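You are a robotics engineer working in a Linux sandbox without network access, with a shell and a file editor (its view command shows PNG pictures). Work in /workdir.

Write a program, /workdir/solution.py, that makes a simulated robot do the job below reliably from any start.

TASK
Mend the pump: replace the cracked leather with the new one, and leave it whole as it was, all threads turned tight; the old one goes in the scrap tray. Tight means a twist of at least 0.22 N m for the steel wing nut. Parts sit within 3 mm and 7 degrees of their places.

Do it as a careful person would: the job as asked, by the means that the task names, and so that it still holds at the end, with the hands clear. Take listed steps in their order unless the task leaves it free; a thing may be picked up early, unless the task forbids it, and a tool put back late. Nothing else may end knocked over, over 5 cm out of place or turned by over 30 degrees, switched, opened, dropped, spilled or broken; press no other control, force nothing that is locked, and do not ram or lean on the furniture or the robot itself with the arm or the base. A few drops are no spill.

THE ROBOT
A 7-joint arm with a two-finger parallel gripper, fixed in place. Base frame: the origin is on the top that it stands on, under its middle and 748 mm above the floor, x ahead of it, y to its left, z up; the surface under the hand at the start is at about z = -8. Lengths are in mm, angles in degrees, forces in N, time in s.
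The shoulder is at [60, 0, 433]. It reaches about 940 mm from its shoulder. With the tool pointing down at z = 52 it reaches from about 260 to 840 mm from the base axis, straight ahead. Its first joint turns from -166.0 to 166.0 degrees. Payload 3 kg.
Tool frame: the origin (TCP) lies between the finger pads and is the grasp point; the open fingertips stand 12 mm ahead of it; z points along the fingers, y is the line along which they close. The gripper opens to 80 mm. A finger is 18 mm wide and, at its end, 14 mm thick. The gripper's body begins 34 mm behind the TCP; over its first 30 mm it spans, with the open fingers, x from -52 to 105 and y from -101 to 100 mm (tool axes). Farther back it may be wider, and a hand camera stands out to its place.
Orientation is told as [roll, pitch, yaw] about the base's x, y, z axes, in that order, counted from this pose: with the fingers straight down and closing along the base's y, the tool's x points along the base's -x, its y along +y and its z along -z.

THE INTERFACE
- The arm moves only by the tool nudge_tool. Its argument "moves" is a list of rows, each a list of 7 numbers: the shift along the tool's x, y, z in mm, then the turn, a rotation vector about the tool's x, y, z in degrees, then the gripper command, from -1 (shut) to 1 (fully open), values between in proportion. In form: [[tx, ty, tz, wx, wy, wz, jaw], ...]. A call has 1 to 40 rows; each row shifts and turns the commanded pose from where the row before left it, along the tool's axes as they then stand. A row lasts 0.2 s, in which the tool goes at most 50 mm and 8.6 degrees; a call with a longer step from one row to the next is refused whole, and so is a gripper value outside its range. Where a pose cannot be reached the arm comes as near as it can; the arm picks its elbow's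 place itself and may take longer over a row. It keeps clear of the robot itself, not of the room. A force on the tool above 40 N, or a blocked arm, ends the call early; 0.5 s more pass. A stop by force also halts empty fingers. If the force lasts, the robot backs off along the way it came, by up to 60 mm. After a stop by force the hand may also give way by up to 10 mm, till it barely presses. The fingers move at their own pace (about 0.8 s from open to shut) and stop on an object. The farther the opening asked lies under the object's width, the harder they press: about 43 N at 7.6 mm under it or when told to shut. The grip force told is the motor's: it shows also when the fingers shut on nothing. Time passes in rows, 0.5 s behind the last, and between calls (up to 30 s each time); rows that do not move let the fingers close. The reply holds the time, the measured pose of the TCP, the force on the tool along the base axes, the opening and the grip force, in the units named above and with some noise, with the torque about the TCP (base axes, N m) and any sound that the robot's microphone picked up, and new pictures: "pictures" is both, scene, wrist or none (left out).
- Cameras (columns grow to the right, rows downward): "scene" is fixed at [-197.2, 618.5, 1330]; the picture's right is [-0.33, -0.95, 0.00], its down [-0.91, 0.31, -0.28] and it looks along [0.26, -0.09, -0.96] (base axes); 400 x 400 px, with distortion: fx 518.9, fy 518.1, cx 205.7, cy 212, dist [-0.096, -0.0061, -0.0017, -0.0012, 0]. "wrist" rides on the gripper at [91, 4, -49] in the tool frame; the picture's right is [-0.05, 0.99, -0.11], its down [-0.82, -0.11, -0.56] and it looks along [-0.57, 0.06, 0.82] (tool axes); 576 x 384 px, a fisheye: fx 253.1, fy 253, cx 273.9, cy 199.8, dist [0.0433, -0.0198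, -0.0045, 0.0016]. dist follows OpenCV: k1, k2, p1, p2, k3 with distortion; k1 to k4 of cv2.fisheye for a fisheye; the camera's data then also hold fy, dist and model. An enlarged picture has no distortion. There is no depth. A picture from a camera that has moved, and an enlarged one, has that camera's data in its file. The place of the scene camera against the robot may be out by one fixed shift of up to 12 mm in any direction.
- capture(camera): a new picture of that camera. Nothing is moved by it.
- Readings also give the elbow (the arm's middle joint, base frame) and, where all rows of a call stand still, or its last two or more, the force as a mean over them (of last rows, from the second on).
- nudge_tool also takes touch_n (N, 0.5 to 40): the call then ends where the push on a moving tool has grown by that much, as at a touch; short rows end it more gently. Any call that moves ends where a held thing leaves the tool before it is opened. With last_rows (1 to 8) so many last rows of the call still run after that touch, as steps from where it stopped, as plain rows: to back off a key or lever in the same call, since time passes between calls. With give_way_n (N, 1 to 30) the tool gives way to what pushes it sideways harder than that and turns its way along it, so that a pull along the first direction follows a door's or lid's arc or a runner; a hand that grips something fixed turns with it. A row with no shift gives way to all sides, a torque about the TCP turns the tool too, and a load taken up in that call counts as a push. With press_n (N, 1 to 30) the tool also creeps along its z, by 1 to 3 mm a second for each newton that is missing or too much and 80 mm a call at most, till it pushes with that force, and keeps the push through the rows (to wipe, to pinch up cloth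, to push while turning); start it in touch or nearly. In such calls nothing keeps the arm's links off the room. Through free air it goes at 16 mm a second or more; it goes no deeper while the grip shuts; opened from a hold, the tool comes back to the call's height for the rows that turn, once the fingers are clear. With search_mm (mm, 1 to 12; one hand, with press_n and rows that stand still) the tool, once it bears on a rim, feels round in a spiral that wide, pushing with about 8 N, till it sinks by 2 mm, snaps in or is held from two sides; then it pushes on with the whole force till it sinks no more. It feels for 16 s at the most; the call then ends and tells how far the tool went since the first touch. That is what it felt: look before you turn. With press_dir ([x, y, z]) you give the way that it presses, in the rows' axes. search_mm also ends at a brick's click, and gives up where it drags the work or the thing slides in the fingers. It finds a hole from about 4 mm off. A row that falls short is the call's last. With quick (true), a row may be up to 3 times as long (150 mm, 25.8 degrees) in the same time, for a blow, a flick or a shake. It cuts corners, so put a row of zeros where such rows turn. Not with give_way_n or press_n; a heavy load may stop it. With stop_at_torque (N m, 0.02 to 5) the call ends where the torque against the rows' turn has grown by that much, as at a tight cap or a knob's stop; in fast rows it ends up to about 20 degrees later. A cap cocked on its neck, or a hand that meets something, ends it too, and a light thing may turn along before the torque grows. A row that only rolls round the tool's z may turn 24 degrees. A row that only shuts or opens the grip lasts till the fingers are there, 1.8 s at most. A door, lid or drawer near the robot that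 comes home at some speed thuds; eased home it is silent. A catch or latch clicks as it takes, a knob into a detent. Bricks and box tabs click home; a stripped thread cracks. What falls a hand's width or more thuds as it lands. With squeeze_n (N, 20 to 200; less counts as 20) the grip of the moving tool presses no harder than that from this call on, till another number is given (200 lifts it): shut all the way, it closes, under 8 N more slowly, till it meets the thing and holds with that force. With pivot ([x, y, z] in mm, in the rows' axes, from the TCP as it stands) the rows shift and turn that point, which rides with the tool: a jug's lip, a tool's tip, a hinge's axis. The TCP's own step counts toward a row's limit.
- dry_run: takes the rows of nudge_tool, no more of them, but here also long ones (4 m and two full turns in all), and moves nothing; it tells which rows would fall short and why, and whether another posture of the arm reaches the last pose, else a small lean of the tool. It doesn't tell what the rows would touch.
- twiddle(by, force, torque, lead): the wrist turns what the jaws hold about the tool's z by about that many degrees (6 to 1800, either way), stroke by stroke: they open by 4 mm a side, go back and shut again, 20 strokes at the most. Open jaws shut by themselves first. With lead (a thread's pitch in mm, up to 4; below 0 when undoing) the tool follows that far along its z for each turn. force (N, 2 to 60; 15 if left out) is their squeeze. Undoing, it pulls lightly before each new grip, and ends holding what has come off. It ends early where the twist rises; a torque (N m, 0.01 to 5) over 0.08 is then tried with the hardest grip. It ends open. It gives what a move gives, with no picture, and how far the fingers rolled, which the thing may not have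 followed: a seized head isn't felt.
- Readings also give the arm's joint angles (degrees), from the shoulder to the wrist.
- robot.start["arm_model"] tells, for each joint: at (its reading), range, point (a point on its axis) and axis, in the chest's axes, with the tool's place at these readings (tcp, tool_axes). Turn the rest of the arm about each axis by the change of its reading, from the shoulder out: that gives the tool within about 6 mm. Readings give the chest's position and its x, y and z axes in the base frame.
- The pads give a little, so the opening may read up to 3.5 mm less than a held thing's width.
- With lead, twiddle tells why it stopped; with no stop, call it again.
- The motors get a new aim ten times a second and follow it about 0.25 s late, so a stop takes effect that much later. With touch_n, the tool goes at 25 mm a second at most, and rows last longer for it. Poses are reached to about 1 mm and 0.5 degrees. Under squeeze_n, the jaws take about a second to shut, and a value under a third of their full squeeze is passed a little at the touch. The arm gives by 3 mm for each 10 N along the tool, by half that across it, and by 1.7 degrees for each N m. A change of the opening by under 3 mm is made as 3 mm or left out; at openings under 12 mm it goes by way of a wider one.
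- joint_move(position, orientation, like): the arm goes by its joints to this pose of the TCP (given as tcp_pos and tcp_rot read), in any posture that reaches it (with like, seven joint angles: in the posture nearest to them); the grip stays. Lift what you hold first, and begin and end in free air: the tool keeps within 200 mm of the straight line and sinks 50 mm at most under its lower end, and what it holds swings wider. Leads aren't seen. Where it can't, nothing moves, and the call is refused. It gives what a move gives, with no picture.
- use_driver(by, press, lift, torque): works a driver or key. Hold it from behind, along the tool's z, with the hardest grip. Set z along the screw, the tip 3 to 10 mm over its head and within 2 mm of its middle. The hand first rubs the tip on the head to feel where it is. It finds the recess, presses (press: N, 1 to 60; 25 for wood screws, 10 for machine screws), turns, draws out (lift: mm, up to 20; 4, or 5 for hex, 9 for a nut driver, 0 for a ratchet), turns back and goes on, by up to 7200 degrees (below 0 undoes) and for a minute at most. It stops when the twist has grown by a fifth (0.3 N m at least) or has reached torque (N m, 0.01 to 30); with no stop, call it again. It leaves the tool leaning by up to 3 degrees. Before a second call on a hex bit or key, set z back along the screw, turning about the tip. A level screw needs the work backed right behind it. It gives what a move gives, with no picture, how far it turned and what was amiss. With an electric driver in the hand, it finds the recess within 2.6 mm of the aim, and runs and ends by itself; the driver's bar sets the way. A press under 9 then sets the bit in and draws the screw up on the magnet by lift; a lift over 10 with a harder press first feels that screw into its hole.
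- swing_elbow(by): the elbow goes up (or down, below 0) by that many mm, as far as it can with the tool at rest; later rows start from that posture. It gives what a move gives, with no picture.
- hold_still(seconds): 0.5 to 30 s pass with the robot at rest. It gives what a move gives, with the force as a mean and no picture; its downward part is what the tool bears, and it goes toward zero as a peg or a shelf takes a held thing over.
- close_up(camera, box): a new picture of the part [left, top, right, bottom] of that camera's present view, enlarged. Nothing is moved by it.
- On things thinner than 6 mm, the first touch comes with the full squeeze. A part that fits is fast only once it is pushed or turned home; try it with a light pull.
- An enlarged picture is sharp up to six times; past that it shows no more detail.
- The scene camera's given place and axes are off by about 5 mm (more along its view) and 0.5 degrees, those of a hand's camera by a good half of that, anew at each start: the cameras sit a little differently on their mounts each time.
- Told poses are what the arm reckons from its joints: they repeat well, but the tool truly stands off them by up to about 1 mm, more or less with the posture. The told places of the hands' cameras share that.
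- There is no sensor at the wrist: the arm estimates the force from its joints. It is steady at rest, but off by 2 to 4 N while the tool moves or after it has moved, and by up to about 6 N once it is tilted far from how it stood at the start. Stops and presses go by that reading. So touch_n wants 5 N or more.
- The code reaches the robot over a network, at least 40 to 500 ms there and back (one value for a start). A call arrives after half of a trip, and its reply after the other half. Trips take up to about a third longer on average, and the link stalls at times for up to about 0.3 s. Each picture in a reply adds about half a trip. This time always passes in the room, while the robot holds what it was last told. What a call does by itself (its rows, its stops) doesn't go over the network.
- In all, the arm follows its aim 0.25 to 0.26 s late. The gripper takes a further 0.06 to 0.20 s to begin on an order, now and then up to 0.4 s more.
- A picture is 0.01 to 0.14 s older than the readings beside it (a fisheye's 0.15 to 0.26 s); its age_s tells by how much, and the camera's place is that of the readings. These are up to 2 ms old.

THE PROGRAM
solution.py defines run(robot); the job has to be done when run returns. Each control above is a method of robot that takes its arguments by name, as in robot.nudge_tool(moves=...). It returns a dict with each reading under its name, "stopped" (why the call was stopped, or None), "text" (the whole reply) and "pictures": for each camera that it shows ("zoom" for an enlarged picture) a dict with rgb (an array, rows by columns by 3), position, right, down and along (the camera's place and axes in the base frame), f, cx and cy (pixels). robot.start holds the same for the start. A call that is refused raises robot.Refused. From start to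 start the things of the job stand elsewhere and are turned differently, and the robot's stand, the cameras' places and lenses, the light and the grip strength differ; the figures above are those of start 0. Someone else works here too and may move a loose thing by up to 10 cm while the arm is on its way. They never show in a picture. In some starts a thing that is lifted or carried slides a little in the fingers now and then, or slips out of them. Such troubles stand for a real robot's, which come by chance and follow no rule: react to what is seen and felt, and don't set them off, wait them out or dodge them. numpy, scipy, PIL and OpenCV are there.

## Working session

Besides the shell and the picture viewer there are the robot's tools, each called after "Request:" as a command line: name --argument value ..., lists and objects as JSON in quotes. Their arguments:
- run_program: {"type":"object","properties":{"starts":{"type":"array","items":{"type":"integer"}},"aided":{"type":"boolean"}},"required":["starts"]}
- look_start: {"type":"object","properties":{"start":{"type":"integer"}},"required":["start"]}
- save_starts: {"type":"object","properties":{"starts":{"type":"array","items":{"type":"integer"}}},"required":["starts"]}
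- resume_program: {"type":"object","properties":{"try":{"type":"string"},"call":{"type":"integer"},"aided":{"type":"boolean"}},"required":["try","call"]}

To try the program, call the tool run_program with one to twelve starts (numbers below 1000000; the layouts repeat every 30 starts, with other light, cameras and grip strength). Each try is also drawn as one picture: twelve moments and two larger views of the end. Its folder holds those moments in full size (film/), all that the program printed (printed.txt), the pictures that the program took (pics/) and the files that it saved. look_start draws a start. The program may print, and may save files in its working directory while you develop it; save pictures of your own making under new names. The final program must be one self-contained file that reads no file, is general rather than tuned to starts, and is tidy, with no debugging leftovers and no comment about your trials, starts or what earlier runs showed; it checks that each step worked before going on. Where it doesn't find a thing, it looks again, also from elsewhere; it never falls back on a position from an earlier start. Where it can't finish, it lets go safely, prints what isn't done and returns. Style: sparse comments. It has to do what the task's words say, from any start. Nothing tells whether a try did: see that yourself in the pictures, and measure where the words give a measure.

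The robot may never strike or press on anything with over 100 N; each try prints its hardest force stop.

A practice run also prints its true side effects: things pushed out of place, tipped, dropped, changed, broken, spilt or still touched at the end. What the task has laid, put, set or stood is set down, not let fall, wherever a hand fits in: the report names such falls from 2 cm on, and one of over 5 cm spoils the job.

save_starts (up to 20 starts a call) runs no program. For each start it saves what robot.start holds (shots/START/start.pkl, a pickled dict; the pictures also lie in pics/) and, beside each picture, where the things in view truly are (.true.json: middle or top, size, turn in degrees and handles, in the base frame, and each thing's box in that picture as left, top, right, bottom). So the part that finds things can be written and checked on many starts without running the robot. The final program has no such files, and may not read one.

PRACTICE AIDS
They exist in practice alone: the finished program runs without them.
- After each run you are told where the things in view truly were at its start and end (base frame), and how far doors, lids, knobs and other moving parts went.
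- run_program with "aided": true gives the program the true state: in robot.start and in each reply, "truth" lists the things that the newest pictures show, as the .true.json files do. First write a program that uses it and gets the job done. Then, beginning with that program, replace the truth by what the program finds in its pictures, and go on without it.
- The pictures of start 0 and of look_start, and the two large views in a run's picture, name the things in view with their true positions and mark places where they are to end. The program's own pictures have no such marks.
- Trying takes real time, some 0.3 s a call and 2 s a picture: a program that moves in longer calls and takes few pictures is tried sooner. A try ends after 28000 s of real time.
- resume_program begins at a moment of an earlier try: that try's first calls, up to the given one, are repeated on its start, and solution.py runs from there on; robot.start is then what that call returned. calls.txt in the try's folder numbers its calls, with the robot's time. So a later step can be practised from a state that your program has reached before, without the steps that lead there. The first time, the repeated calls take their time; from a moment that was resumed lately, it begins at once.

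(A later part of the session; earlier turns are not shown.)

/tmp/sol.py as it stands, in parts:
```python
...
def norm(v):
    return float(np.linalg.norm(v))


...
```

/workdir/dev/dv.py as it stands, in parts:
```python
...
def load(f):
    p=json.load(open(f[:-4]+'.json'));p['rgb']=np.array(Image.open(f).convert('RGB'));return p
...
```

Request:
run_program --starts '[9,0]' --aided true

```text
start 9: the program ran to its end; ended at 291 s after 123 calls; force stops 0; side effects: the hand isn't clear of pp nut; picture: runs/021_start9/film.png
truly, at the start (base frame, mm): hand pump foot middle [73.0, -569.0, 70.0], turned 126.0 degrees; new leather middle [-58.0, -284.0, 12.0], turned 128.0 degrees; brass pump barrel middle [85.0, -560.0, 81.0], turned 126.0 degrees; blue pump head middle [101.0, -548.0, 151.0], turned 126.0 degrees; steel wing nut middle [121.0, -610.0, 147.0], turned 126.0 degrees; steel wing nut middle [48.0, -509.0, 147.0], turned 126.0 degrees; scrap top [264.0, -738.0, -5.0], turned 152.0 degrees
truly, at the end (base frame, mm): hand pump foot middle [112.0, -485.0, 70.0], turned -138.0 degrees; new leather middle [-58.0, -284.0, 12.0], turned 128.0 degrees; brass pump barrel middle [103.0, -474.0, 81.0], turned -139.0 degrees; blue pump head middle [90.0, -459.0, 151.0], turned -139.0 degrees; steel wing nut middle [149.0, -433.0, 147.0], turned -138.0 degrees; steel wing nut middle [56.0, -515.0, 154.0], turned -66.0 degrees; scrap top [264.0, -738.0, -5.0], turned 152.0 degrees; hand pump leaflet middle [-162.0, -657.0, 123.0], turned 124.0 degrees; spares board middle [-58.0, -284.0, -4.0], turned 128.0 degrees; scrap tray middle [264.0, -738.0, 6.0], turned 152.0 degrees
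ile "solution.py", line 1140, in undo
    raise Trouble(f"the {nut.name} does not come off")
<run_path>.Trouble: the first wing nut does not come off

start 0: the program ran to its end; ended at 531 s after 274 calls; force stops 0; side effects: none; picture: runs/021_start0/film.png
truly, at the start (base frame, mm): hand pump foot middle [203.0, 494.0, 60.0], turned -89.0 degrees; new leather middle [172.0, 183.0, 11.0], turned -84.0 degrees; brass pump barrel middle [190.0, 493.0, 70.0], turned -89.0 degrees; blue pump head middle [173.0, 493.0, 130.0], turned -89.0 degrees; steel wing nut middle [189.0, 547.0, 127.0], turned -89.0 degrees; steel wing nut middle [191.0, 440.0, 127.0], turned -89.0 degrees; scrap top [135.0, 694.0, -4.0], turned -51.0 degrees; hand pump leaflet middle [446.0, 431.0, 124.0], turned -93.0 degrees; spares board middle [172.0, 183.0, -4.0], turned -84.0 degrees
truly, at the end (base frame, mm): hand pump foot middle [203.0, 494.0, 60.0], turned -89.0 degrees; new leather middle [172.0, 183.0, 11.0], turned -84.0 degrees; brass pump barrel middle [-45.0, 519.0, 29.0], turned -89.0 degrees; blue pump head middle [13.0, 384.0, 28.0], turned -89.0 degrees; steel wing nut middle [45.0, 551.0, 2.0], turned 95.0 degrees; steel wing nut middle [29.0, 492.0, 2.0], turned -87.0 degrees; cracked leather middle [132.0, 689.0, 6.0], turned -89.0 degrees; scrap top [135.0, 694.0, -4.0], turned -51.0 degrees; hand pump leaflet middle [446.0, 431.0, 124.0], turned -93.0 degrees; spares board middle [172.0, 183.0, -4.0], turned -84.0 degrees
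   return Pose(self(other.p), self.R @ other.R, self.s * other.s)
                     ^^^^^^^
AttributeError: 'NoneType' object has no attribute 'p'
```

```bash
cd /workdir && head -75 runs/021_start9/log.txt | cut -c1-230; tail -1 runs/021_start9/log.txt
```

```text
> mend
 > survey
  > find_pump
   # 1 nudge 1  t 5.9 [109.6, -502.4, 423.9] [0.0, 0.0, 0.0] F [0.0, 0.0, -0.1] Tz 0.0 o 39.9 g 0.1
   # 2 nudge 1  t 7.0 [109.6, -502.4, 423.9] [0.0, 0.0, 0.0] F [0.0, 0.0, 0.0] Tz 0.0 o 39.9 g 0.1
   # 3 nudge 24  t 12.7 [153.1, -559.9, 300.7] [-0.3, -0.1, -176.2] F [-0.7, -1.2, 1.2] Tz 0.17 o 39.9 g 0.0
   # 6 nudge 13  t 17.4 [98.1, -503.4, 300.8] [-0.2, -0.1, -86.0] F [-0.3, -3.0, 0.3] Tz 0.27 o 39.9 g 0.0
   # 9 nudge 13  t 22.2 [42.6, -558.3, 301.2] [0.0, 0.1, 3.8] F [0.0, -0.1, 0.9] Tz 0.19 o 39.9 g 0.0
   # 12 nudge 13  t 26.9 [97.5, -613.9, 300.9] [0.1, -0.3, 93.8] F [-2.0, -0.8, 1.6] Tz 0.2 o 39.9 g 0.1
   LOC 0 PUMP free [5, 8] sup 0.52 err [0.  0.5 0.2] yaw 0.2 tilt 0.0/0 cpu 0.9
   LOC 1 PUMP free [5, 8, 11, 14] sup 0.52 err [-0.   0.7  0.4] yaw 0.1 tilt 0.0/0 cpu 1.5
  LOC 2 LEAFLET free [4, 7, 10, 13] sup 0.58 err [-0.8 -0.4  0.9] yaw 0.6 tilt 0.0/0 cpu 5.6
  LOC 3 LEATHER free [4, 7, 10, 13] sup 0.49 err [ 0.1 -0.8  0.6] yaw -1.8 tilt 0.0/0 cpu 2.3
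  LOC 4 TRAY free [4, 7, 10, 13] sup 0.38 err [-204.2  212.6   -0.5] yaw 62.7 tilt 0.0/0 cpu 15.1
 > rise
  # 16 nudge 3  t 56.1 [97.6, -614.1, 301.9] [0.1, -0.2, 93.7] F [-0.5, 0.4, 0.5] Tz 0.11 o 39.9 g 0.0
 > undo first wing nut
  > see_nut first wing nut
   # 17 nudge 1 {'squeeze_n': 20} t 58.2 [97.3, -614.3, 301.7] [-0.3, 0.0, 93.7] F [-0.2, -1.7, 0.8] Tz 0.17 o 21.0 g 0.1
   # 18 nudge 9  t 60.9 [48.5, -510.1, 210.0] [0.0, 0.2, 36.0] F [-0.5, -1.4, 0.5] Tz 0.13 o 21.0 g 0.0
   LOC 5 NUT free [19] sup 0.80 err [ 1.1  0.2 -0.7] yaw 0.4 tilt 0.0/0 cpu 0.1
   = -0.5826545602289741
  > turn_nut first wing nut 40 6
   # 20 nudge 13  t 65.2 [48.8, -509.0, 172.4] [0.0, -0.3, -53.7] F [-0.6, -2.0, 2.1] Tz 0.1 o 21.0 g 0.0
   # 21 nudge 1 {'touch_n': 8} t 66.6 [49.0, -508.8, 161.1] [0.0, -0.2, -53.6] F [-0.7, -1.7, 1.7] Tz 0.14 o 21.0 g 0.1
   # 22 nudge 13 {'stop_at_torque': 1.2} t 70.6 [49.0, -508.9, 161.0] [0.0, 0.1, 21.3] F [0.6, -1.8, 1.1] Tz 0.2 o 21.4 g 0.1
   # 23 nudge 3  t 72.1 [48.9, -509.3, 172.8] [0.0, 0.0, 5.4] F [0.8, -2.1, -1.0] Tz 0.08 o 21.4 g 0.0
   = True
  > see_nut first wing nut
   # 24 nudge 1 {'squeeze_n': 20} t 73.2 [49.1, -509.1, 172.5] [0.0, 0.0, 5.5] F [0.9, -2.0, -1.1] Tz 0.09 o 21.4 g 0.1
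   # 25 nudge 6  t 75.3 [48.2, -509.2, 209.8] [-0.1, 0.2, 36.2] F [0.1, -2.4, 0.8] Tz 0.25 o 21.4 g 0.1
   LOC 6 NUT free [26] sup 0.76 err [ 1.4  0.5 -1.5] yaw -0.1 tilt 0.1/0 cpu 0.1
   = -1.3289875010149785
  > turn_nut first wing nut 2483.3
   # 27 nudge 9  t 78.8 [49.3, -508.1, 172.3] [0.1, 0.0, -17.2] F [-0.7, -1.7, 0.9] Tz 0.16 o 21.4 g 0.1
   # 28 nudge 1 {'touch_n': 8} t 80.2 [49.2, -508.2, 162.2] [0.1, 0.0, -17.1] F [-0.8, -1.4, 0.7] Tz 0.14 o 21.4 g 0.1
   # 29 nudge 5 {'stop_at_torque': 1.2} t 82.1 [49.4, -508.4, 161.9] [0.1, 0.0, 74.1] F [-1.3, -1.2, 1.6] Tz 0.18 o 21.6 g 1.2
   # 30 nudge 3  t 83.6 [49.8, -508.5, 172.0] [0.0, 0.0, 58.0] F [-0.3, -2.4, -0.2] Tz 0.03 o 21.4 g 0.0
   # 31 nudge 9  t 86.3 [49.5, -508.4, 171.9] [0.3, 0.0, -141.2] F [-1.0, -0.9, 0.6] Tz 0.19 o 21.4 g 0.0
   # 32 nudge 1 {'touch_n': 8} t 87.6 [49.0, -508.5, 161.7] [0.2, 0.0, -140.7] F [-1.4, -0.6, 1.6] Tz 0.18 o 21.4 g 0.1
   # 33 nudge 11 {'stop_at_torque': 1.2} t 90.8 [49.4, -508.4, 162.0] [0.0, 0.1, 74.1] F [0.3, -2.2, 0.8] Tz 0.13 o 21.6 g 0.7
   # 34 nudge 3  t 92.3 [49.3, -508.1, 172.1] [-0.1, -0.3, 58.0] F [-0.4, -1.5, 0.9] Tz 0.08 o 21.4 g 0.0
   # 35 nudge 9  t 95.2 [49.7, -508.6, 172.3] [0.0, 0.4, -141.1] F [-0.7, -2.1, 1.4] Tz 0.13 o 21.4 g 0.0
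   # 36 nudge 1 {'touch_n': 8} t 96.5 [49.3, -508.9, 161.6] [-0.1, 0.0, -140.9] F [-0.3, -2.1, 2.0] Tz 0.23 o 21.4 g 0.0
   # 37 nudge 11 {'stop_at_torque': 1.2} t 99.6 [49.7, -508.6, 161.6] [0.3, -0.1, 74.1] F [-2.6, 0.2, 1.9] Tz 0.2 o 21.4 g 0.2
   # 38 nudge 3  t 101.2 [48.6, -508.8, 173.2] [-0.2, 0.0, 57.9] F [-0.8, -2.3, -0.5] Tz 0.13 o 21.4 g 0.1
   # 39 nudge 9  t 103.9 [49.7, -508.7, 173.5] [0.0, -0.2, -141.6] F [-1.3, -2.3, 1.0] Tz 0.26 o 21.4 g 0.0
   # 40 nudge 1 {'touch_n': 8} t 105.2 [49.4, -508.6, 161.8] [0.0, -0.2, -141.1] F [0.3, -1.5, 2.3] Tz 0.19 o 21.4 g 0.2
   # 41 nudge 11 {'stop_at_torque': 1.2} t 108.3 [49.3, -508.7, 162.2] [0.0, 0.1, 74.2] F [-1.4, -1.2, 1.6] Tz 0.24 o 21.6 g 0.6
   # 42 nudge 3  t 109.8 [48.8, -508.2, 173.0] [0.0, 0.0, 58.3] F [-1.0, -2.4, 0.2] Tz 0.19 o 21.4 g 0.1
   # 43 nudge 9  t 112.7 [49.4, -508.3, 173.9] [-0.2, 0.1, -140.8] F [-1.0, -0.5, 1.6] Tz 0.19 o 21.4 g 0.2
   # 44 nudge 1 {'touch_n': 8} t 114.0 [48.7, -508.4, 162.1] [-0.2, 0.0, -140.7] F [-0.9, -1.5, 1.3] Tz 0.17 o 21.4 g 0.0
   # 45 nudge 11 {'stop_at_torque': 1.2} t 117.2 [49.7, -508.6, 162.2] [0.2, 0.1, 74.2] F [1.1, -1.2, 0.8] Tz 0.21 o 21.6 g 0.5
   # 46 nudge 3  t 118.7 [49.2, -508.3, 174.1] [-0.2, -0.3, 58.1] F [0.4, -1.6, -0.1] Tz 0.14 o 21.4 g 0.0
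   # 47 nudge 9  t 121.4 [49.3, -508.4, 174.6] [0.1, 0.0, -141.5] F [-1.7, -2.5, 1.1] Tz 0.16 o 21.4 g 0.0
   # 48 nudge 1 {'touch_n': 8} t 122.9 [49.3, -508.4, 162.4] [0.1, 0.0, -141.0] F [-0.9, -1.4, 1.8] Tz 0.31 o 21.4 g 0.1
   # 49 nudge 11 {'stop_at_torque': 1.2} t 126.0 [49.3, -508.6, 162.7] [-0.1, 0.0, 74.5] F [0.4, -1.1, 1.3] Tz 0.07 o 21.6 g 0.8
   # 50 nudge 3  t 127.5 [49.4, -508.1, 175.6] [-0.2, 0.0, 58.3] F [-1.0, -0.6, -0.6] Tz 0.32 o 21.4 g 0.0
   # 51 nudge 9  t 130.2 [49.4, -508.9, 175.1] [-0.1, 0.0, -141.1] F [-0.5, -1.3, 2.1] Tz 0.09 o 21.4 g 0.0
   # 52 nudge 1 {'touch_n': 8} t 131.6 [49.4, -508.1, 162.9] [0.0, 0.0, -140.6] F [-1.8, -2.0, 3.0] Tz 0.12 o 21.4 g 0.0
   # 53 nudge 11 {'stop_at_torque': 1.2} t 134.8 [49.4, -508.6, 163.1] [-0.1, 0.2, 74.4] F [1.9, -2.2, 0.7] Tz 0.12 o 21.6 g 0.9
   # 54 nudge 3  t 136.3 [49.5, -508.3, 175.5] [-0.1, 0.0, 58.3] F [-0.9, -2.1, 0.2] Tz 0.15 o 21.4 g 0.0
   # 55 nudge 9  t 139.0 [49.2, -509.1, 176.4] [0.2, 0.2, -141.0] F [-1.7, -1.4, 2.0] Tz 0.14 o 21.4 g 0.0
   # 56 nudge 1 {'touch_n': 8} t 140.4 [49.3, -508.2, 163.7] [0.1, 0.2, -140.5] F [-1.6, -1.2, 1.7] Tz 0.18 o 21.4 g 0.1
   # 57 nudge 11 {'stop_at_torque': 1.2} t 143.5 [49.5, -508.3, 163.9] [0.2, -0.1, 74.3] F [1.3, -3.3, 2.8] Tz 0.09 o 21.6 g 1.1
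   # 58 nudge 3  t 145.0 [49.5, -508.3, 176.0] [0.2, -0.1, 58.1] F [-1.5, -1.8, 0.5] Tz 0.2 o 21.4 g 0.0
   # 59 nudge 9  t 147.7 [49.4, -509.0, 176.5] [0.0, 0.0, -141.4] F [-1.2, -1.8, 0.1] Tz 0.24 o 21.4 g 0.0
   # 60 nudge 1 {'touch_n': 8} t 149.0 [49.5, -508.7, 164.0] [-0.1, 0.1, -140.4] F [0.1, -2.1, 1.6] Tz 0.3 o 21.4 g 0.1
   # 61 nudge 11 {'stop_at_torque': 1.2} t 152.2 [49.6, -508.3, 164.4] [0.0, 0.0, 74.5] F [0.5, -1.9, 1.2] Tz 0.21 o 21.6 g 0.4
   # 62 nudge 3  t 153.7 [48.9, -508.4, 177.1] [0.0, -0.1, 58.4] F [-0.4, -1.6, 0.3] Tz 0.22 o 21.4 g 0.1
   # 63 nudge 9  t 156.4 [49.2, -508.7, 177.6] [-0.1, -0.2, -141.0] F [0.0, -1.7, 0.7] Tz 0.13 o 21.4 g 0.1
   # 64 nudge 1 {'touch_n': 8} t 157.8 [49.5, -508.6, 165.1] [0.0, -0.2, -140.5] F [0.0, -2.6, 2.4] Tz 0.25 o 21.4 g 0.1
   # 65 nudge 11 {'stop_at_torque': 1.2} t 160.8 [49.8, -508.4, 164.9] [0.0, 0.0, 74.1] F [1.7, -2.3, 0.9] Tz 0.09 o 21.6 g 1.4
   # 66 nudge 3  t 162.4 [49.1, -508.2, 177.4] [0.0, 0.0, 57.9] F [-0.1, 0.1, -0.3] Tz 0.13 o 21.4 g 0.1
   # 67 nudge 9  t 165.1 [49.7, -508.1, 177.8] [0.3, 0.0, -141.2] F [-0.3, -0.8, 0.0] Tz 0.15 o 21.4 g 0.0
END real 268 cpu 33 clock 291 calls 123
```

```bash
cd /workdir && grep -v '^ *# [0-9]* nudge' runs/021_start0/log.txt | cut -c1-200 | grep -v '> see_nut\|> turn_nut\|= True'
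```

```text
> mend
 > survey
  > find_pump
   LOC 0 PUMP free [5, 8] sup 0.42 err [-25.2  -1.6  -2.5] yaw -179.9 tilt 0.0/0 cpu 0.8
   LOC 1 PUMP free [5, 8, 11, 14] sup 0.38 err [ 0.  -0.3 -1.6] yaw 0.2 tilt 0.0/0 cpu 1.3
  LOC 2 LEAFLET free [4, 7, 10, 13] sup 0.58 err [ 2.  -1.  -0.9] yaw -0.0 tilt 0.0/0 cpu 6.1
  LOC 3 LEATHER free [4, 7, 10, 13] sup 0.45 err [-0.1 -0.9 -0.9] yaw -4.7 tilt 0.0/0 cpu 2.3
  LOC 4 TRAY free [4, 7, 10, 13] sup 0.34 err [-4.5 -3.8 -1.4] yaw -0.1 tilt 0.0/0 cpu 17.6
 > rise
 > undo first wing nut
   LOC 5 NUT free [19] sup 0.70 err [-1.2 -0.2 -1.7] yaw 0.2 tilt 0.0/0 cpu 0.1
   = -0.3924586756916142
   LOC 6 NUT free [26] sup 0.76 err [-0.2 -0.3 -0.6] yaw -0.0 tilt 0.1/0 cpu 0.1
   = 0.719978696904434
   LOC 7 NUT free [69] sup 0.78 err [-0.5 -0.2 -1.1] yaw -0.8 tilt 0.1/0 cpu 0.1
   = 5.19092047079954
   LOC 8 NUT free [88] sup 0.78 err [-0.6  0.1 -1.2] yaw -0.0 tilt 0.1/0 cpu 0.1
   = 6.07666218132735
  > plan_grasp first wing nut
  > take first wing nut
   LOC 9 NUT free [92] sup 0.74 err [ 0.3  0.8 -1.1] yaw 0.4 tilt 0.1/0 cpu 0.1
  > lift 4 6
  > lift 8 8
  > park 35
   > set_down
    > see_load
     LOC 10 NUT held [100] sup 0.61 err [ 0.5 -0.9  1.1] yaw -0.7 tilt 2.9/0 cpu 0.1
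    > lower
     = 2.4714908273405403
    > let_go
 > rise
 > undo second wing nut
   LOC 11 NUT free [109] sup 0.72 err [-0.8  0.2 -0.9] yaw 0.6 tilt 0.0/0 cpu 0.1
   = 0.3393760332615159
   LOC 12 NUT free [116] sup 0.72 err [-1.   0.3 -1.8] yaw -0.4 tilt 0.0/0 cpu 0.1
   = -0.571878272400852
   LOC 13 NUT free [167] sup 0.74 err [-0.6  0.3 -1.9] yaw -0.0 tilt 0.0/0 cpu 0.1
   = 5.363200467952083
   LOC 14 NUT free [182] sup 0.76 err [-0.2  0.1 -1.2] yaw 0.2 tilt 0.0/0 cpu 0.1
   = 6.038103412264206
  > plan_grasp second wing nut
  > take second wing nut
   LOC 15 NUT free [186] sup 0.74 err [ 0.4 -0.9 -1.1] yaw 0.5 tilt 0.1/0 cpu 0.1
  > lift 4 6
  > lift 8 8
  > park 35
   > set_down
    > see_load
     LOC 16 NUT held [194] sup 0.59 err [ 0.3 -1.  -0.3] yaw -0.0 tilt 0.5/0 cpu 0.1
    > lower
     = 0.3851235443028562
    > let_go
 > remove pump's head
  > rise
   # 201 joint 0  t 419.9 [45.2, 550.1, 301.2] [0.4, -0.1, -85.1] F [-0.4, 0.8, -0.1] Tz 0.01 o 27.8 g 0.0
  > plan_grasp pump's head
  > take pump's head
   LOC 17 HEAD free [205] sup 0.54 err [ 0.2  0.4 -0.4] yaw 0.3 tilt 0.0/0 cpu 0.3
  > lift 26 15
 > park 85
  > set_down
   > see_load
    LOC 18 HEAD held [212] sup 0.49 err [-0.2  0.4 -0.3] yaw 0.3 tilt 0.0/0 cpu 0.3
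   > lower
    = 0.7557831333876521
   > let_go
 > remove barrel
  > rise
   # 219 joint 0  t 452.0 [29.5, 384.0, 301.2] [-0.2, -0.2, 121.2] F [-0.6, -0.7, -0.4] Tz 0.16 o 37.4 g 0.1
  > plan_grasp barrel
  > take barrel
   LOC 19 BARREL free [223] sup 0.61 err [ 0.2  1.  -0.8] yaw 0.3 tilt 0.0/0 cpu 0.1
  > lift 14 15
 > park 60
  > set_down
   > see_load
    LOC 20 BARREL held [230] sup 0.69 err [-0.1  1.2 -0.1] yaw 0.3 tilt 0.1/0 cpu 0.2
   > lower
    = 0.8203982315169966
   > let_go
 > remove cracked leather
  > rise
  > plan_grasp cracked leather
  > take cracked leather
   LOC 21 LEATHER free [240] sup 0.71 err [-0.2  1.  -0.4] yaw 0.3 tilt 0.0/0 cpu 0.1
  > lift 14 15
 LOC 22 TRAY free [246] sup 0.35 err [-5.6 -3.2 -1.4] yaw -0.0 tilt 0.0/0 cpu 0.2
 > set_down
  > see_load
   LOC 23 LEATHER held [248] sup 0.39 err [-2.4  3.8 -1.9] yaw -0.7 tilt 6.4/0 cpu 0.1
  > lower
   = -0.9185336272902269
  > let_go
 > see_cut
  > rise
  > visit 250
   # 255 dry would fall short: row 19, 20 (row 19: the arm would meet the robot's body; short by 15.0 mm and 0.0 degrees; another posture of the arm reaches the la
   # 256 dry would fall short: row 19 (row 19: the arm would meet the robot's body; short by 26.0 mm and 0.0 degrees; another posture of the arm reaches the last p
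   # 257 dry would fall short: row 18, 19, 20 (row 18: the arm would meet the robot's body; short by 6.0 mm and 0.0 degrees; another posture of the arm reaches the
   # 258 dry would fall short: row 17 (row 17: joint 4, 7 at its end (1 is at the shoulder); short by 24.0 mm and 0.0 degrees; another posture of the arm reaches t
   # 259 dry would fall short: row 17, 18, 19 (row 17: joint 4 at its end (1 is at the shoulder); short by 8.0 mm and 0.0 degrees; another posture of the arm reach
   # 260 dry would fall short: row 22, 23 (row 22: joint 4 at its end (1 is at the shoulder); short by 28.0 mm and 0.0 degrees; another posture of the arm reaches 
   # 261 dry would fall short: row 24, 25 (row 24: joint 4 at its end (1 is at the shoulder); short by 32.0 mm and 0.0 degrees; another posture of the arm reaches 
  LOC 24 LEATHER free [264] sup 0.79 err [-1.   0.4 -0.8] yaw -4.7 tilt 0.0/0 cpu 0.1
  > visit 250
   # 265 dry would fall short: row 19, 20, 21 (row 19: the arm would meet the robot's body; short by 5.0 mm and 0.0 degrees; another posture of the arm reaches the
   # 266 dry would fall short: row 14, 15 (row 14: joint 4 at its end (1 is at the shoulder); short by 23.0 mm and 0.0 degrees; another posture of the arm reaches 
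   # 267 dry would fall short: row 15, 16 (row 15: the arm would meet the robot's body; short by 18.0 mm and 0.0 degrees; another posture of the arm reaches the la
   # 268 dry would fall short: row 24, 25, 26 (row 24: the arm would meet the robot's body; short by 6.0 mm and 0.0 degrees; another posture of the arm reaches the
   # 269 dry would fall short: row 19, 20, 21, 22 (row 19: joint 4 at its end (1 is at the shoulder); short by 11.0 mm and 0.0 degrees; no clear posture reaches th
  LOC 25 LEATHER free [264, 272] sup 0.76 err [ 0.   0.4 -0. ] yaw -4.7 tilt 0.0/0 cpu 0.2
 > rise
 > plan_grasp new leather
 > plan_grasp new leather
 > take new leather
Traceback (most recent call last):
  File "solution.py", line 1266, in run
    try:_run(SPY)
        ~~~~^^^^^
  File "solution.py", line 1203, in run
    Repair(robot).mend()
    ~~~~~~~~~~~~~~~~~~^^
  File "solution.py", line 1246, in g
    r=f(self,*a,**k)
  File "solution.py", line 1190, in mend
    self.take(bench.new, self.plan_grasp(bench.new, None, (0, 12, 22, 30)))
    ~~~~~~~~~^^^^^^^^^^^^^^^^^^^^^^^^^^^^^^^^^^^^^^^^^^^^^^^^^^^^^^^^^^^^^^
  File "solution.py", line 1246, in g
    r=f(self,*a,**k)
  File "solution.py", line 946, in take
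    self.go(self.hover(thing.pose @ grasp))
                       ~~~~~~~~~~~^~~~~~~
  File "solution.py", line 60, in __matmul__
    return Pose(self(other.p), self.R @ other.R, self.s * other.s)
                     ^^^^^^^
AttributeError: 'NoneType' object has no attribute 'p'

END real 505 cpu 39 clock 530 calls 274
```

```bash
cd /workdir && sed -n '88,200p' runs/021_start9/log.txt | grep -v "nudge 3  t\|nudge 1 {'touch\|squeeze" | cut -c1-200 | head -70
```

```text
   = 5.695981201431579
  > turn_nut first wing nut 453.8
   # 78 nudge 25  t 191.4 [48.3, -509.8, 180.3] [0.0, 0.0, -147.5] F [-2.3, -2.3, 2.2] Tz 0.11 o 21.0 g 0.0
   # 80 nudge 12 {'stop_at_torque': 1.2} t 194.6 [47.7, -510.5, 167.8] [0.1, 0.1, -96.2] F [5.8, -5.3, -1.0] Tz 0.06 o 23.9 g 3.5 stopped in row 5: the torque grew by the amount asked; the commanded p
   = False
  > see_nut first wing nut
   # 83 nudge 19  t 201.6 [48.5, -509.5, 210.3] [0.0, 0.0, 36.2] F [-0.3, -2.1, 0.3] Tz 0.27 o 21.6 g 0.0
   LOC 8 NUT free [84] sup 0.71 err [ 2.2  1.2 -1.9] yaw -0.3 tilt 0.1/0 cpu 0.1
   = 5.206554027443929
  > turn_nut first wing nut 806.4
   # 85 nudge 24  t 208.0 [48.6, -510.4, 179.5] [0.0, -0.2, -140.4] F [0.2, -1.0, 0.5] Tz 0.12 o 21.6 g 0.0
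   # 87 nudge 11 {'stop_at_torque': 1.2} t 211.2 [48.0, -511.2, 166.3] [-0.1, -0.1, -87.8] F [0.9, -4.1, 0.7] Tz -0.08 o 21.0 g 8.6 stopped in row 5: the torque grew by the amount asked; the commanded
   = False
  > see_nut first wing nut
   # 90 nudge 19  t 219.1 [48.2, -508.9, 210.1] [0.1, 0.1, 36.5] F [-0.6, -0.7, 0.7] Tz 0.19 o 21.6 g 0.0
   LOC 9 NUT free [91] sup 0.74 err [ 0.9  0.1 -0.4] yaw -0.3 tilt 0.1/0 cpu 0.1
   = 6.735573163634967
  > turn_nut first wing nut 434.5
   # 92 nudge 22  t 225.2 [46.7, -512.6, 179.5] [0.2, 0.1, -128.1] F [-1.1, -0.6, 1.5] Tz 0.23 o 21.6 g 0.0
   # 94 nudge 11 {'stop_at_torque': 1.2} t 228.5 [46.0, -513.0, 167.4] [0.1, -0.2, -76.8] F [-0.7, -1.2, 1.6] Tz 0.19 o 26.2 g 0.2 stopped in row 5: the torque grew by the amount asked; the commanded 
   = False
  > see_nut first wing nut
   # 97 nudge 18  t 235.7 [48.6, -509.8, 210.6] [0.2, 0.3, 35.9] F [0.4, -1.5, 0.5] Tz 0.21 o 22.3 g 0.1
   LOC 10 NUT free [98] sup 0.77 err [ 0.4  0.4 -0.7] yaw 0.0 tilt 0.1/0 cpu 0.1
   = 6.480724103221235
  > turn_nut first wing nut 422.2
   # 99 nudge 21  t 241.6 [49.0, -514.2, 181.2] [-0.2, -0.1, -116.2] F [-1.7, -1.4, 1.1] Tz 0.05 o 22.3 g 0.1
   # 101 nudge 10 {'stop_at_torque': 1.2} t 244.7 [47.2, -514.2, 168.0] [0.2, 0.0, -63.5] F [0.2, -1.7, 1.5] Tz 0.2 o 27.1 g 0.3 stopped in row 5: the torque grew by the amount asked; the commanded po
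   = False
  > see_nut first wing nut
   # 104 nudge 16  t 251.5 [48.4, -509.1, 209.8] [-0.1, 0.3, 36.4] F [-0.2, -1.6, -0.6] Tz 0.18 o 20.6 g 0.0
   LOC 11 NUT free [105] sup 0.75 err [0.  0.4 0.3] yaw 0.1 tilt 0.1/0 cpu 0.1
   = 7.466527913143523
  > turn_nut first wing nut 229.1
   # 106 nudge 19  t 257.0 [50.3, -513.5, 180.9] [0.1, -0.1, -102.8] F [-3.0, -1.7, 2.1] Tz 0.08 o 20.6 g 0.1
   # 108 nudge 9 {'stop_at_torque': 1.2} t 260.2 [52.0, -513.5, 168.2] [0.3, 0.0, -50.6] F [3.7, 1.6, -0.1] Tz 0.19 o 21.2 g 0.1 stopped in row 5: the torque grew by the amount asked; the commanded po
   = False
  > see_nut first wing nut
   # 111 nudge 15  t 266.7 [48.6, -509.9, 210.2] [0.0, 0.0, 36.4] F [-0.8, -1.8, 0.0] Tz 0.24 o 20.4 g 0.0
   LOC 12 NUT free [112] sup 0.77 err [ 0.4  0.4 -0. ] yaw -0.1 tilt 0.1/0 cpu 0.1
   = 7.104543565899121
  > turn_nut first wing nut 217.3
   # 113 nudge 18  t 272.0 [53.2, -515.0, 180.5] [-0.1, -0.1, -91.2] F [0.1, -2.4, 1.9] Tz 0.21 o 20.4 g 0.1
   # 115 nudge 9 {'stop_at_torque': 1.2} t 275.2 [52.7, -515.1, 167.8] [0.0, -0.1, -41.0] F [-0.2, -1.7, 0.8] Tz 0.09 o 25.0 g 0.0 stopped in row 5: the torque grew by the amount asked; the commanded 
   = False
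  > see_nut first wing nut
   # 118 nudge 14  t 281.5 [47.9, -508.8, 209.6] [0.0, 0.0, 36.5] F [-0.9, -1.1, -0.1] Tz 0.05 o 21.0 g 0.0
   LOC 13 NUT free [119] sup 0.79 err [ 0.6  0.1 -0.1] yaw 0.3 tilt 0.1/0 cpu 0.1
   = 7.03910370875289
  > turn_nut first wing nut 206.8
   # 120 nudge 17  t 286.6 [54.4, -514.8, 180.2] [0.1, 0.0, -80.4] F [-0.2, -3.6, 1.0] Tz 0.2 o 21.0 g 0.2
   # 122 nudge 8 {'stop_at_torque': 1.2} t 289.7 [53.3, -515.0, 167.5] [0.3, 0.1, -29.3] F [-0.2, -1.9, 0.0] Tz 0.16 o 26.0 g 0.0 stopped in row 5: the torque grew by the amount asked; the commanded p
   = False
  !! Trouble the first wing nut does not come off
Traceback (most recent call last):
  File "solution.py", line 1266, in run
    try:_run(SPY)
        ~~~~^^^^^
  File "solution.py", line 1203, in run
    Repair(robot).mend()
    ~~~~~~~~~~~~~~~~~~^^
  File "solution.py", line 1246, in g
    r=f(self,*a,**k)
  File "solution.py", line 1178, in mend
    self.undo(nut)
    ~~~~~~~~~^^^^^
  File "solution.py", line 1246, in g
    r=f(self,*a,**k)
  File "solution.py", line 1140, in undo
    raise Trouble(f"the {nut.name} does not come off")
```

View /workdir/runs/021_start9/film.png

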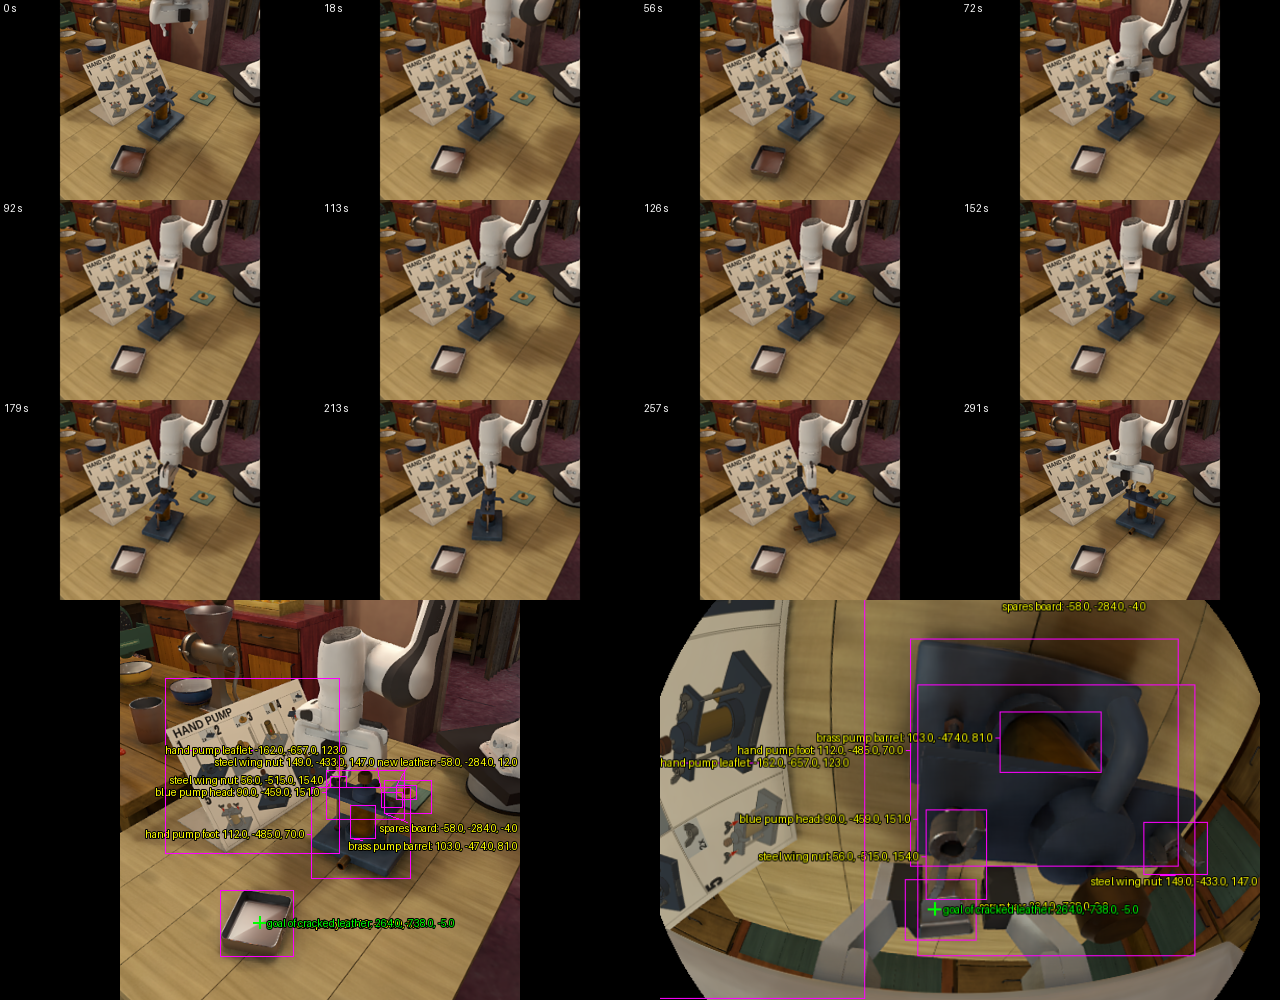

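```bash
cd /workdir && sed -n '76,88p' runs/021_start9/log.txt | cut -c1-400; python3 - <<'E'
import pickle,numpy as np
for r in('021_start9','021_start0'):
  R=pickle.load(open(f'/workdir/runs/{r}/rec.pkl','rb'))
  for i,x in enumerate(R[:17]):
    if x['shape']=='NUT':
        t=min([t for t in x['truth'] if 'nut' in t['name']],key=lambda t:np.linalg.norm(x['pose'][0]-t['centre']))
        f=[t for t in x['truth'] if 'foot' in t['name']]
        print(i,t['centre'],t['yaw'],t['foot_top_z'],f and (f[0]['yaw'],f[0]['foot_top_z']))
E
grep -n "pull\|steel\|shut" runs/010_start9/printed.txt | cut -c1-170 | head -40
```

```text
   # 68 nudge 1 {'touch_n': 8} t 166.5 [49.4, -508.6, 165.8] [0.2, 0.0, -140.8] F [0.5, -0.6, 1.5] Tz 0.17 o 21.4 g 0.1
   # 69 nudge 11 {'stop_at_torque': 1.2} t 169.6 [48.9, -509.0, 166.3] [0.1, -0.1, 74.2] F [-0.1, -0.8, 0.9] Tz 0.09 o 21.4 g 0.0
   # 70 nudge 3  t 171.1 [49.4, -508.6, 177.9] [-0.1, 0.2, 58.1] F [-0.4, -1.2, -0.5] Tz 0.0 o 21.4 g 0.0
   # 71 nudge 9  t 173.8 [48.7, -508.6, 178.3] [0.1, -0.1, -141.5] F [-0.4, -1.4, 0.6] Tz 0.28 o 21.4 g 0.0
   # 72 nudge 1 {'touch_n': 8} t 175.2 [49.5, -508.0, 166.3] [0.0, -0.1, -140.9] F [-0.8, -1.3, 0.5] Tz 0.18 o 21.4 g 0.0
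   # 73 nudge 11 {'stop_at_torque': 1.2} t 176.7 [47.6, -508.8, 166.3] [0.1, 0.0, -109.2] F [-0.3, -1.5, 1.4] Tz 0.2 o 26.5 g 0.0 stopped in row 4: the torque grew by the amount asked; the commanded pose is now the measured one
   # 74 nudge 3  t 178.2 [50.5, -508.5, 179.2] [0.1, 0.0, -124.5] F [-1.5, -0.1, 0.1] Tz 0.1 o 21.0 g 0.1
   = False
  > see_nut first wing nut
   # 75 nudge 1 {'squeeze_n': 20} t 179.3 [50.5, -508.6, 179.0] [0.1, 0.0, -124.4] F [-1.6, -0.3, 0.3] Tz 0.11 o 21.0 g 0.0
   # 76 nudge 22  t 184.7 [48.6, -509.4, 210.6] [0.0, 0.4, 36.3] F [-0.6, -2.5, 0.0] Tz 0.18 o 21.0 g 0.1
   LOC 7 NUT free [77] sup 0.74 err [ 1.3  0.7 -1.4] yaw 0.4 tilt 0.1/0 cpu 0.1
   = 5.695981201431579
5 [48.0, -509.0, 147.0] 126.0 [135.0, 159.0] (126.0, [-9.0, 149.0])
6 [48.0, -509.0, 147.0] 163.0 [135.0, 159.0] (126.0, [-9.0, 149.0])
7 [47.0, -511.0, 154.0] -148.0 [142.0, 166.0] (140.0, [-9.0, 149.0])
8 [46.0, -512.0, 154.0] -140.0 [142.0, 166.0] (148.0, [-9.0, 149.0])
9 [46.0, -513.0, 154.0] -128.0 [142.0, 166.0] (159.0, [-9.0, 149.0])
10 [48.0, -514.0, 154.0] -116.0 [142.0, 166.0] (171.0, [-9.0, 149.0])
11 [50.0, -514.0, 154.0] -103.0 [142.0, 166.0] (-176.0, [-9.0, 149.0])
12 [52.0, -515.0, 154.0] -91.0 [142.0, 166.0] (-164.0, [-9.0, 149.0])
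13 [54.0, -515.0, 154.0] -81.0 [142.0, 166.0] (-153.0, [-9.0, 149.0])
5 [191.0, 440.0, 127.0] -89.0 [116.0, 137.0] (-89.0, [-8.0, 128.0])
6 [191.0, 440.0, 127.0] -35.0 [117.0, 137.0] (-89.0, [-8.0, 128.0])
7 [191.0, 440.0, 132.0] 92.0 [122.0, 142.0] (-89.0, [-8.0, 128.0])
8 [191.0, 440.0, 133.0] -88.0 [122.0, 143.0] (-89.0, [-8.0, 128.0])
9 [191.0, 440.0, 133.0] -88.0 [122.0, 143.0] (-89.0, [-8.0, 128.0])
10 [30.0, 489.0, 32.0] -88.0 [22.0, 42.0] (-89.0, [-8.0, 128.0])
11 [189.0, 547.0, 127.0] -89.0 [116.0, 137.0] (-89.0, [-8.0, 128.0])
12 [189.0, 547.0, 127.0] -46.0 [117.0, 137.0] (-89.0, [-8.0, 128.0])
13 [188.0, 547.0, 133.0] 92.0 [122.0, 143.0] (-89.0, [-8.0, 128.0])
14 [188.0, 547.0, 133.0] 94.0 [122.0, 143.0] (-89.0, [-8.0, 128.0])
15 [188.0, 547.0, 133.0] 94.0 [122.0, 143.0] (-89.0, [-8.0, 128.0])
16 [44.0, 550.0, 32.0] 94.0 [22.0, 42.0] (-89.0, [-8.0, 128.0])
2:     steel wing nut [48.0, -509.0, 147.0] 175.0 0 [135.0, 159.0]
4:     steel wing nut [48.0, -509.0, 148.0] -3.0 0 [136.0, 160.0]
6:     steel wing nut [48.0, -509.0, 149.0] 176.0 0 [137.0, 160.0]
8:     steel wing nut [48.0, -509.0, 149.0] -4.0 0 [137.0, 161.0]
10:     steel wing nut [48.0, -509.0, 150.0] 177.0 0 [138.0, 162.0]
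12:     steel wing nut [48.0, -509.0, 151.0] -4.0 0 [139.0, 162.0]
14:     steel wing nut [48.0, -509.0, 151.0] 177.0 0 [139.0, 163.0]
16:     steel wing nut [48.0, -509.0, 152.0] -3.0 0 [140.0, 164.0]
17:shut t 109.3 p [48.2, -509.4, 161.0] r [0.2, 0.0, 177.1] F [-0.6, -3.5, 1.9] T [0.06, -0.16, 0.09] o 17.8 g 42.2 j7 89.7 ['mean force: [-0.4, -2.93, 1.88]']
18:pull t 113.5 p [48.3, -509.4, 161.9] r [0.0, -0.1, -3.0] F [-1.0, -1.9, 1.7] T [0.21, -0.33, 0.36] o 17.8 g 41.7 j7 -66.0 ["stopped in row 3: the force on the tool cha
19:     steel wing nut [48.0, -509.0, 153.0] 176.0 0 [141.0, 164.0]
20:shut t 126.3 p [48.1, -509.2, 161.5] r [0.0, 0.1, 175.8] F [-1.7, -2.3, 1.9] T [0.09, -0.31, 0.25] o 18.1 g 41.8 j7 92.8 ['mean force: [-1.3, -1.69, 1.61]']
21:pull t 130.6 p [48.6, -509.4, 162.1] r [0.0, 0.0, -4.4] F [-0.3, -3.3, 2.2] T [0.19, -0.14, 0.19] o 18.1 g 42.1 j7 -62.6 ["stopped in row 3: the force on the tool chan
22:     steel wing nut [48.0, -509.0, 153.0] -4.0 0 [141.0, 165.0]
23:shut t 143.1 p [47.9, -509.3, 162.2] r [-0.2, -0.2, 176.0] F [-1.2, -2.6, 1.1] T [0.14, -0.21, 0.19] o 18.1 g 42.3 j7 94.4 ['mean force: [-1.31, -2.11, 1.0]']
24:pull t 147.4 p [48.0, -509.1, 167.2] r [-0.1, 0.1, -3.8] F [0.5, -2.7, 0.2] T [0.18, -0.16, 0.11] o 18.1 g 42.1 j7 -61.6 []
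25:     steel wing nut [48.0, -509.0, 252.0] 176.0 1 [239.0, 264.0]
27:     steel wing nut [154.0, -435.0, 3.0] 126.0 0 [-9.0, 14.0]
29:     steel wing nut [121.0, -610.0, 147.0] -176.0 0 [135.0, 159.0]
31:     steel wing nut [121.0, -610.0, 148.0] 5.0 0 [136.0, 160.0]
33:     steel wing nut [121.0, -610.0, 149.0] -175.0 0 [137.0, 160.0]
35:     steel wing nut [121.0, -610.0, 149.0] 3.0 0 [137.0, 161.0]
37:     steel wing nut [121.0, -610.0, 150.0] -177.0 0 [138.0, 162.0]
39:     steel wing nut [121.0, -610.0, 151.0] 4.0 0 [139.0, 162.0]
41:     steel wing nut [121.0, -610.0, 151.0] -176.0 0 [139.0, 163.0]
43:     steel wing nut [121.0, -610.0, 152.0] 4.0 0 [140.0, 164.0]
44:shut t 285.3 p [120.7, -609.9, 162.1] r [0.1, 0.2, -175.9] F [-0.3, -1.0, 2.7] T [0.09, -0.24, 0.2] o 17.8 g 41.9 j7 57.0 ['mean force: [-0.33, -1.17, 2.55]']
45:pull t 289.7 p [122.4, -609.8, 162.7] r [0.2, -0.3, 4.7] F [1.4, -3.6, 0.8] T [0.18, -0.42, 0.09] o 17.8 g 42.0 j7 -107.2 ["stopped in row 4: the force on the tool cha
46:     steel wing nut [121.0, -610.0, 153.0] -176.0 0 [141.0, 164.0]
47:shut t 302.1 p [120.7, -609.5, 161.1] r [0.0, -0.1, -176.4] F [0.4, -1.7, 1.5] T [0.18, -0.1, 0.26] o 18.1 g 41.5 j7 58.1 ['mean force: [0.27, -1.69, 1.33]']
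48:pull t 306.5 p [122.3, -609.8, 161.9] r [0.0, -0.3, 4.4] F [2.3, -2.1, 0.9] T [-0.02, -0.12, 0.25] o 18.1 g 42.2 j7 -107.0 ["stopped in row 4: the force on the tool ch
49:     steel wing nut [121.0, -610.0, 153.0] 5.0 0 [141.0, 165.0]
50:shut t 319.4 p [120.8, -610.0, 162.0] r [0.1, -0.1, -174.8] F [-1.4, 0.7, 1.4] T [0.19, -0.33, 0.22] o 17.8 g 42.0 j7 56.6 ['mean force: [-1.33, -0.11, 1.59]']
51:pull t 323.9 p [121.6, -609.6, 165.7] r [0.1, -0.2, 5.4] F [1.1, 0.0, -1.0] T [0.01, -0.27, 0.11] o 17.8 g 42.5 j7 -107.2 []
52:     steel wing nut [119.0, -610.0, 252.0] -175.0 1 [240.0, 264.0]
54:     steel wing nut [224.0, -532.0, 3.0] 126.0 0 [-9.0, 14.0]
68:[{'name': 'hand pump foot', 'centre': [73.0, -569.0, 70.0], 'size': [193.0, 159.0, 158.0], 'yaw': 126.0, 'tilt': 0, 'foot_top_z': [-9.0, 149.0]}, {'name': 'new leather
```

```bash
cd /workdir && grep -n -A22 "plan_grasp first" runs/021_start0/log.txt | cut -c1-250;  grep -n -A14 "plan_grasp second" runs/021_start0/log.txt | cut -c1-250; grep -h "turn\|pull" runs/012_start9/printed.txt | cut -c1-200
```

```text
104:  > plan_grasp first wing nut
105-  > take first wing nut
106-   # 90 nudge 1  t 203.8 [191.1, 439.9, 190.9] [0.0, 0.3, -179.0] F [-0.3, -0.6, -0.4] Tz 0.04 o 27.4 g 0.1
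107-   # 91 nudge 13  t 207.3 [190.7, 440.3, 179.8] [0.1, -0.1, 91.8] F [-0.9, -0.1, -0.7] Tz 0.12 o 27.4 g 0.1
108-   LOC 9 NUT free [92] sup 0.74 err [ 0.3  0.8 -1.1] yaw 0.4 tilt 0.1/0 cpu 0.1
109-   # 93 nudge 1  t 209.1 [190.8, 440.2, 179.7] [0.1, 0.0, 92.5] F [-1.0, -0.4, -0.8] Tz 0.12 o 27.4 g 0.2
110-   # 94 nudge 1 {'touch_n': 8} t 211.7 [191.6, 440.4, 134.7] [0.1, 0.0, 92.5] F [-0.2, 0.6, 0.9] Tz 0.07 o 27.4 g 0.0
111-   # 95 nudge 1 {'squeeze_n': 60} t 213.0 [191.7, 440.3, 134.8] [0.1, 0.0, 92.5] F [-0.2, 0.2, 1.1] Tz 0.05 o 15.5 g 42.5
112-  > lift 4 6
113-   # 96 nudge 4 {'touch_n': 6} t 214.7 [191.6, 440.4, 138.5] [0.1, 0.0, 92.4] F [-0.6, -0.1, -0.7] Tz 0.11 o 15.5 g 43.0
114-   = True
115-  > lift 8 8
116-   # 97 nudge 6 {'touch_n': 8} t 216.8 [191.4, 440.5, 146.6] [0.1, 0.0, 92.5] F [-0.6, 0.6, -1.1] Tz -0.01 o 15.5 g 43.1
117-   = True
118-  > park 35
119-   > set_down
120-    # 99 nudge 9  t 219.9 [29.5, 490.2, 33.8] [0.1, -0.1, 92.5] F [0.5, 0.2, 0.3] Tz 0.04 o 15.5 g 43.2
121-    > see_load
122-     LOC 10 NUT held [100] sup 0.61 err [ 0.5 -0.9  1.1] yaw -0.7 tilt 2.9/0 cpu 0.1
123-    # 101 nudge 1  t 221.6 [29.3, 492.4, 21.8] [0.2, -2.6, 93.4] F [-1.5, -0.5, -0.5] Tz 0.05 o 15.5 g 43.2
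124-    > lower
125-     # 102 nudge 1 {'touch_n': 8} t 223.0 [28.8, 491.7, 10.3] [0.0, -3.0, 93.4] F [-0.9, 0.2, 0.3] Tz 0.03 o 15.5 g 42.2
126-     # 103 nudge 11 {'touch_n': 6} t 225.3 [29.1, 492.5, 4.6] [0.0, -3.0, 93.4] F [0.7, 0.0, 0.8] Tz 0.09 o 15.5 g 43.6 touch
224:  > plan_grasp second wing nut
225-  > take second wing nut
226-   # 184 nudge 1  t 388.4 [189.1, 547.1, 190.7] [0.1, 0.2, -178.8] F [-0.2, -0.4, -1.2] Tz -0.02 o 27.8 g 0.0
227-   # 185 nudge 14  t 392.1 [187.6, 546.8, 180.4] [0.1, 0.0, -86.0] F [0.8, -0.1, -0.4] Tz 0.02 o 27.8 g 0.0
228-   LOC 15 NUT free [186] sup 0.74 err [ 0.4 -0.9 -1.1] yaw 0.5 tilt 0.1/0 cpu 0.1
229-   # 187 nudge 1  t 393.9 [188.6, 546.7, 180.4] [-0.4, 0.2, -85.6] F [-0.1, -0.3, 0.2] Tz 0.05 o 27.8 g 0.1
230-   # 188 nudge 2 {'touch_n': 8} t 396.5 [188.5, 546.1, 135.0] [0.1, -0.1, -85.5] F [-0.6, -0.2, 0.0] Tz 0.08 o 27.8 g 0.0
231-   # 189 nudge 1 {'squeeze_n': 60} t 398.0 [188.5, 546.0, 134.8] [0.1, -0.1, -85.6] F [-0.5, -0.2, -0.1] Tz 0.07 o 15.5 g 42.8
232-  > lift 4 6
233-   # 190 nudge 4 {'touch_n': 6} t 399.7 [188.8, 545.9, 138.4] [0.1, -0.1, -85.6] F [-0.3, 0.3, -0.1] Tz 0.06 o 15.5 g 42.7
234-   = True
235-  > lift 8 8
236-   # 191 nudge 6 {'touch_n': 8} t 401.8 [188.0, 545.9, 146.9] [0.1, -0.1, -85.6] F [-0.9, -0.4, -2.2] Tz 0.02 o 15.5 g 43.3
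237-   = True
238-  > park 35
turn [  0.3   0.2 165.6] hand -6 nut 172.0 0 146.0 Tz 0.15 F [-0.7, -2.1, -1.1] o 18.1 []
turn [  0.    0.3 162.2] hand -29 nut 149.0 0 143.0 Tz 0.17 F [0.1, -0.6, 2.3] o 18.1 []
turn [1.000e-01 1.000e-01 1.617e+02] hand -51 nut 127.0 0 142.0 Tz 0.18 F [1.0, -1.9, 2.3] o 18.1 []
turn [-1.000e-01 -0.000e+00  1.616e+02] hand -74 nut 104.0 0 142.0 Tz 0.24 F [-0.5, 0.3, 2.3] o 18.1 []
turn [ -0.3  -0.  161.5] hand -97 nut 82.0 0 142.0 Tz 0.25 F [-1.6, 0.0, 5.2] o 18.1 []
turn [ -0.4  -0.  161.4] hand -119 nut 59.0 0 142.0 Tz 0.07 F [-3.7, -0.1, 4.6] o 18.1 []
turn [ -0.4   0.4 161.4] hand -142 nut 37.0 0 142.0 Tz 0.16 F [-2.7, 0.6, 3.1] o 18.1 []
turn [ -0.4   0.6 161.3] hand -164 nut 14.0 0 142.0 Tz 0.4 F [-2.9, 2.7, 6.3] o 18.1 []
pull [ -0.4   0.6 161.3] hand -164 nut 14.0 0 142.0 Tz 0.37 F [-0.9, -0.7, 0.3] o 18.1 ['touch']
```

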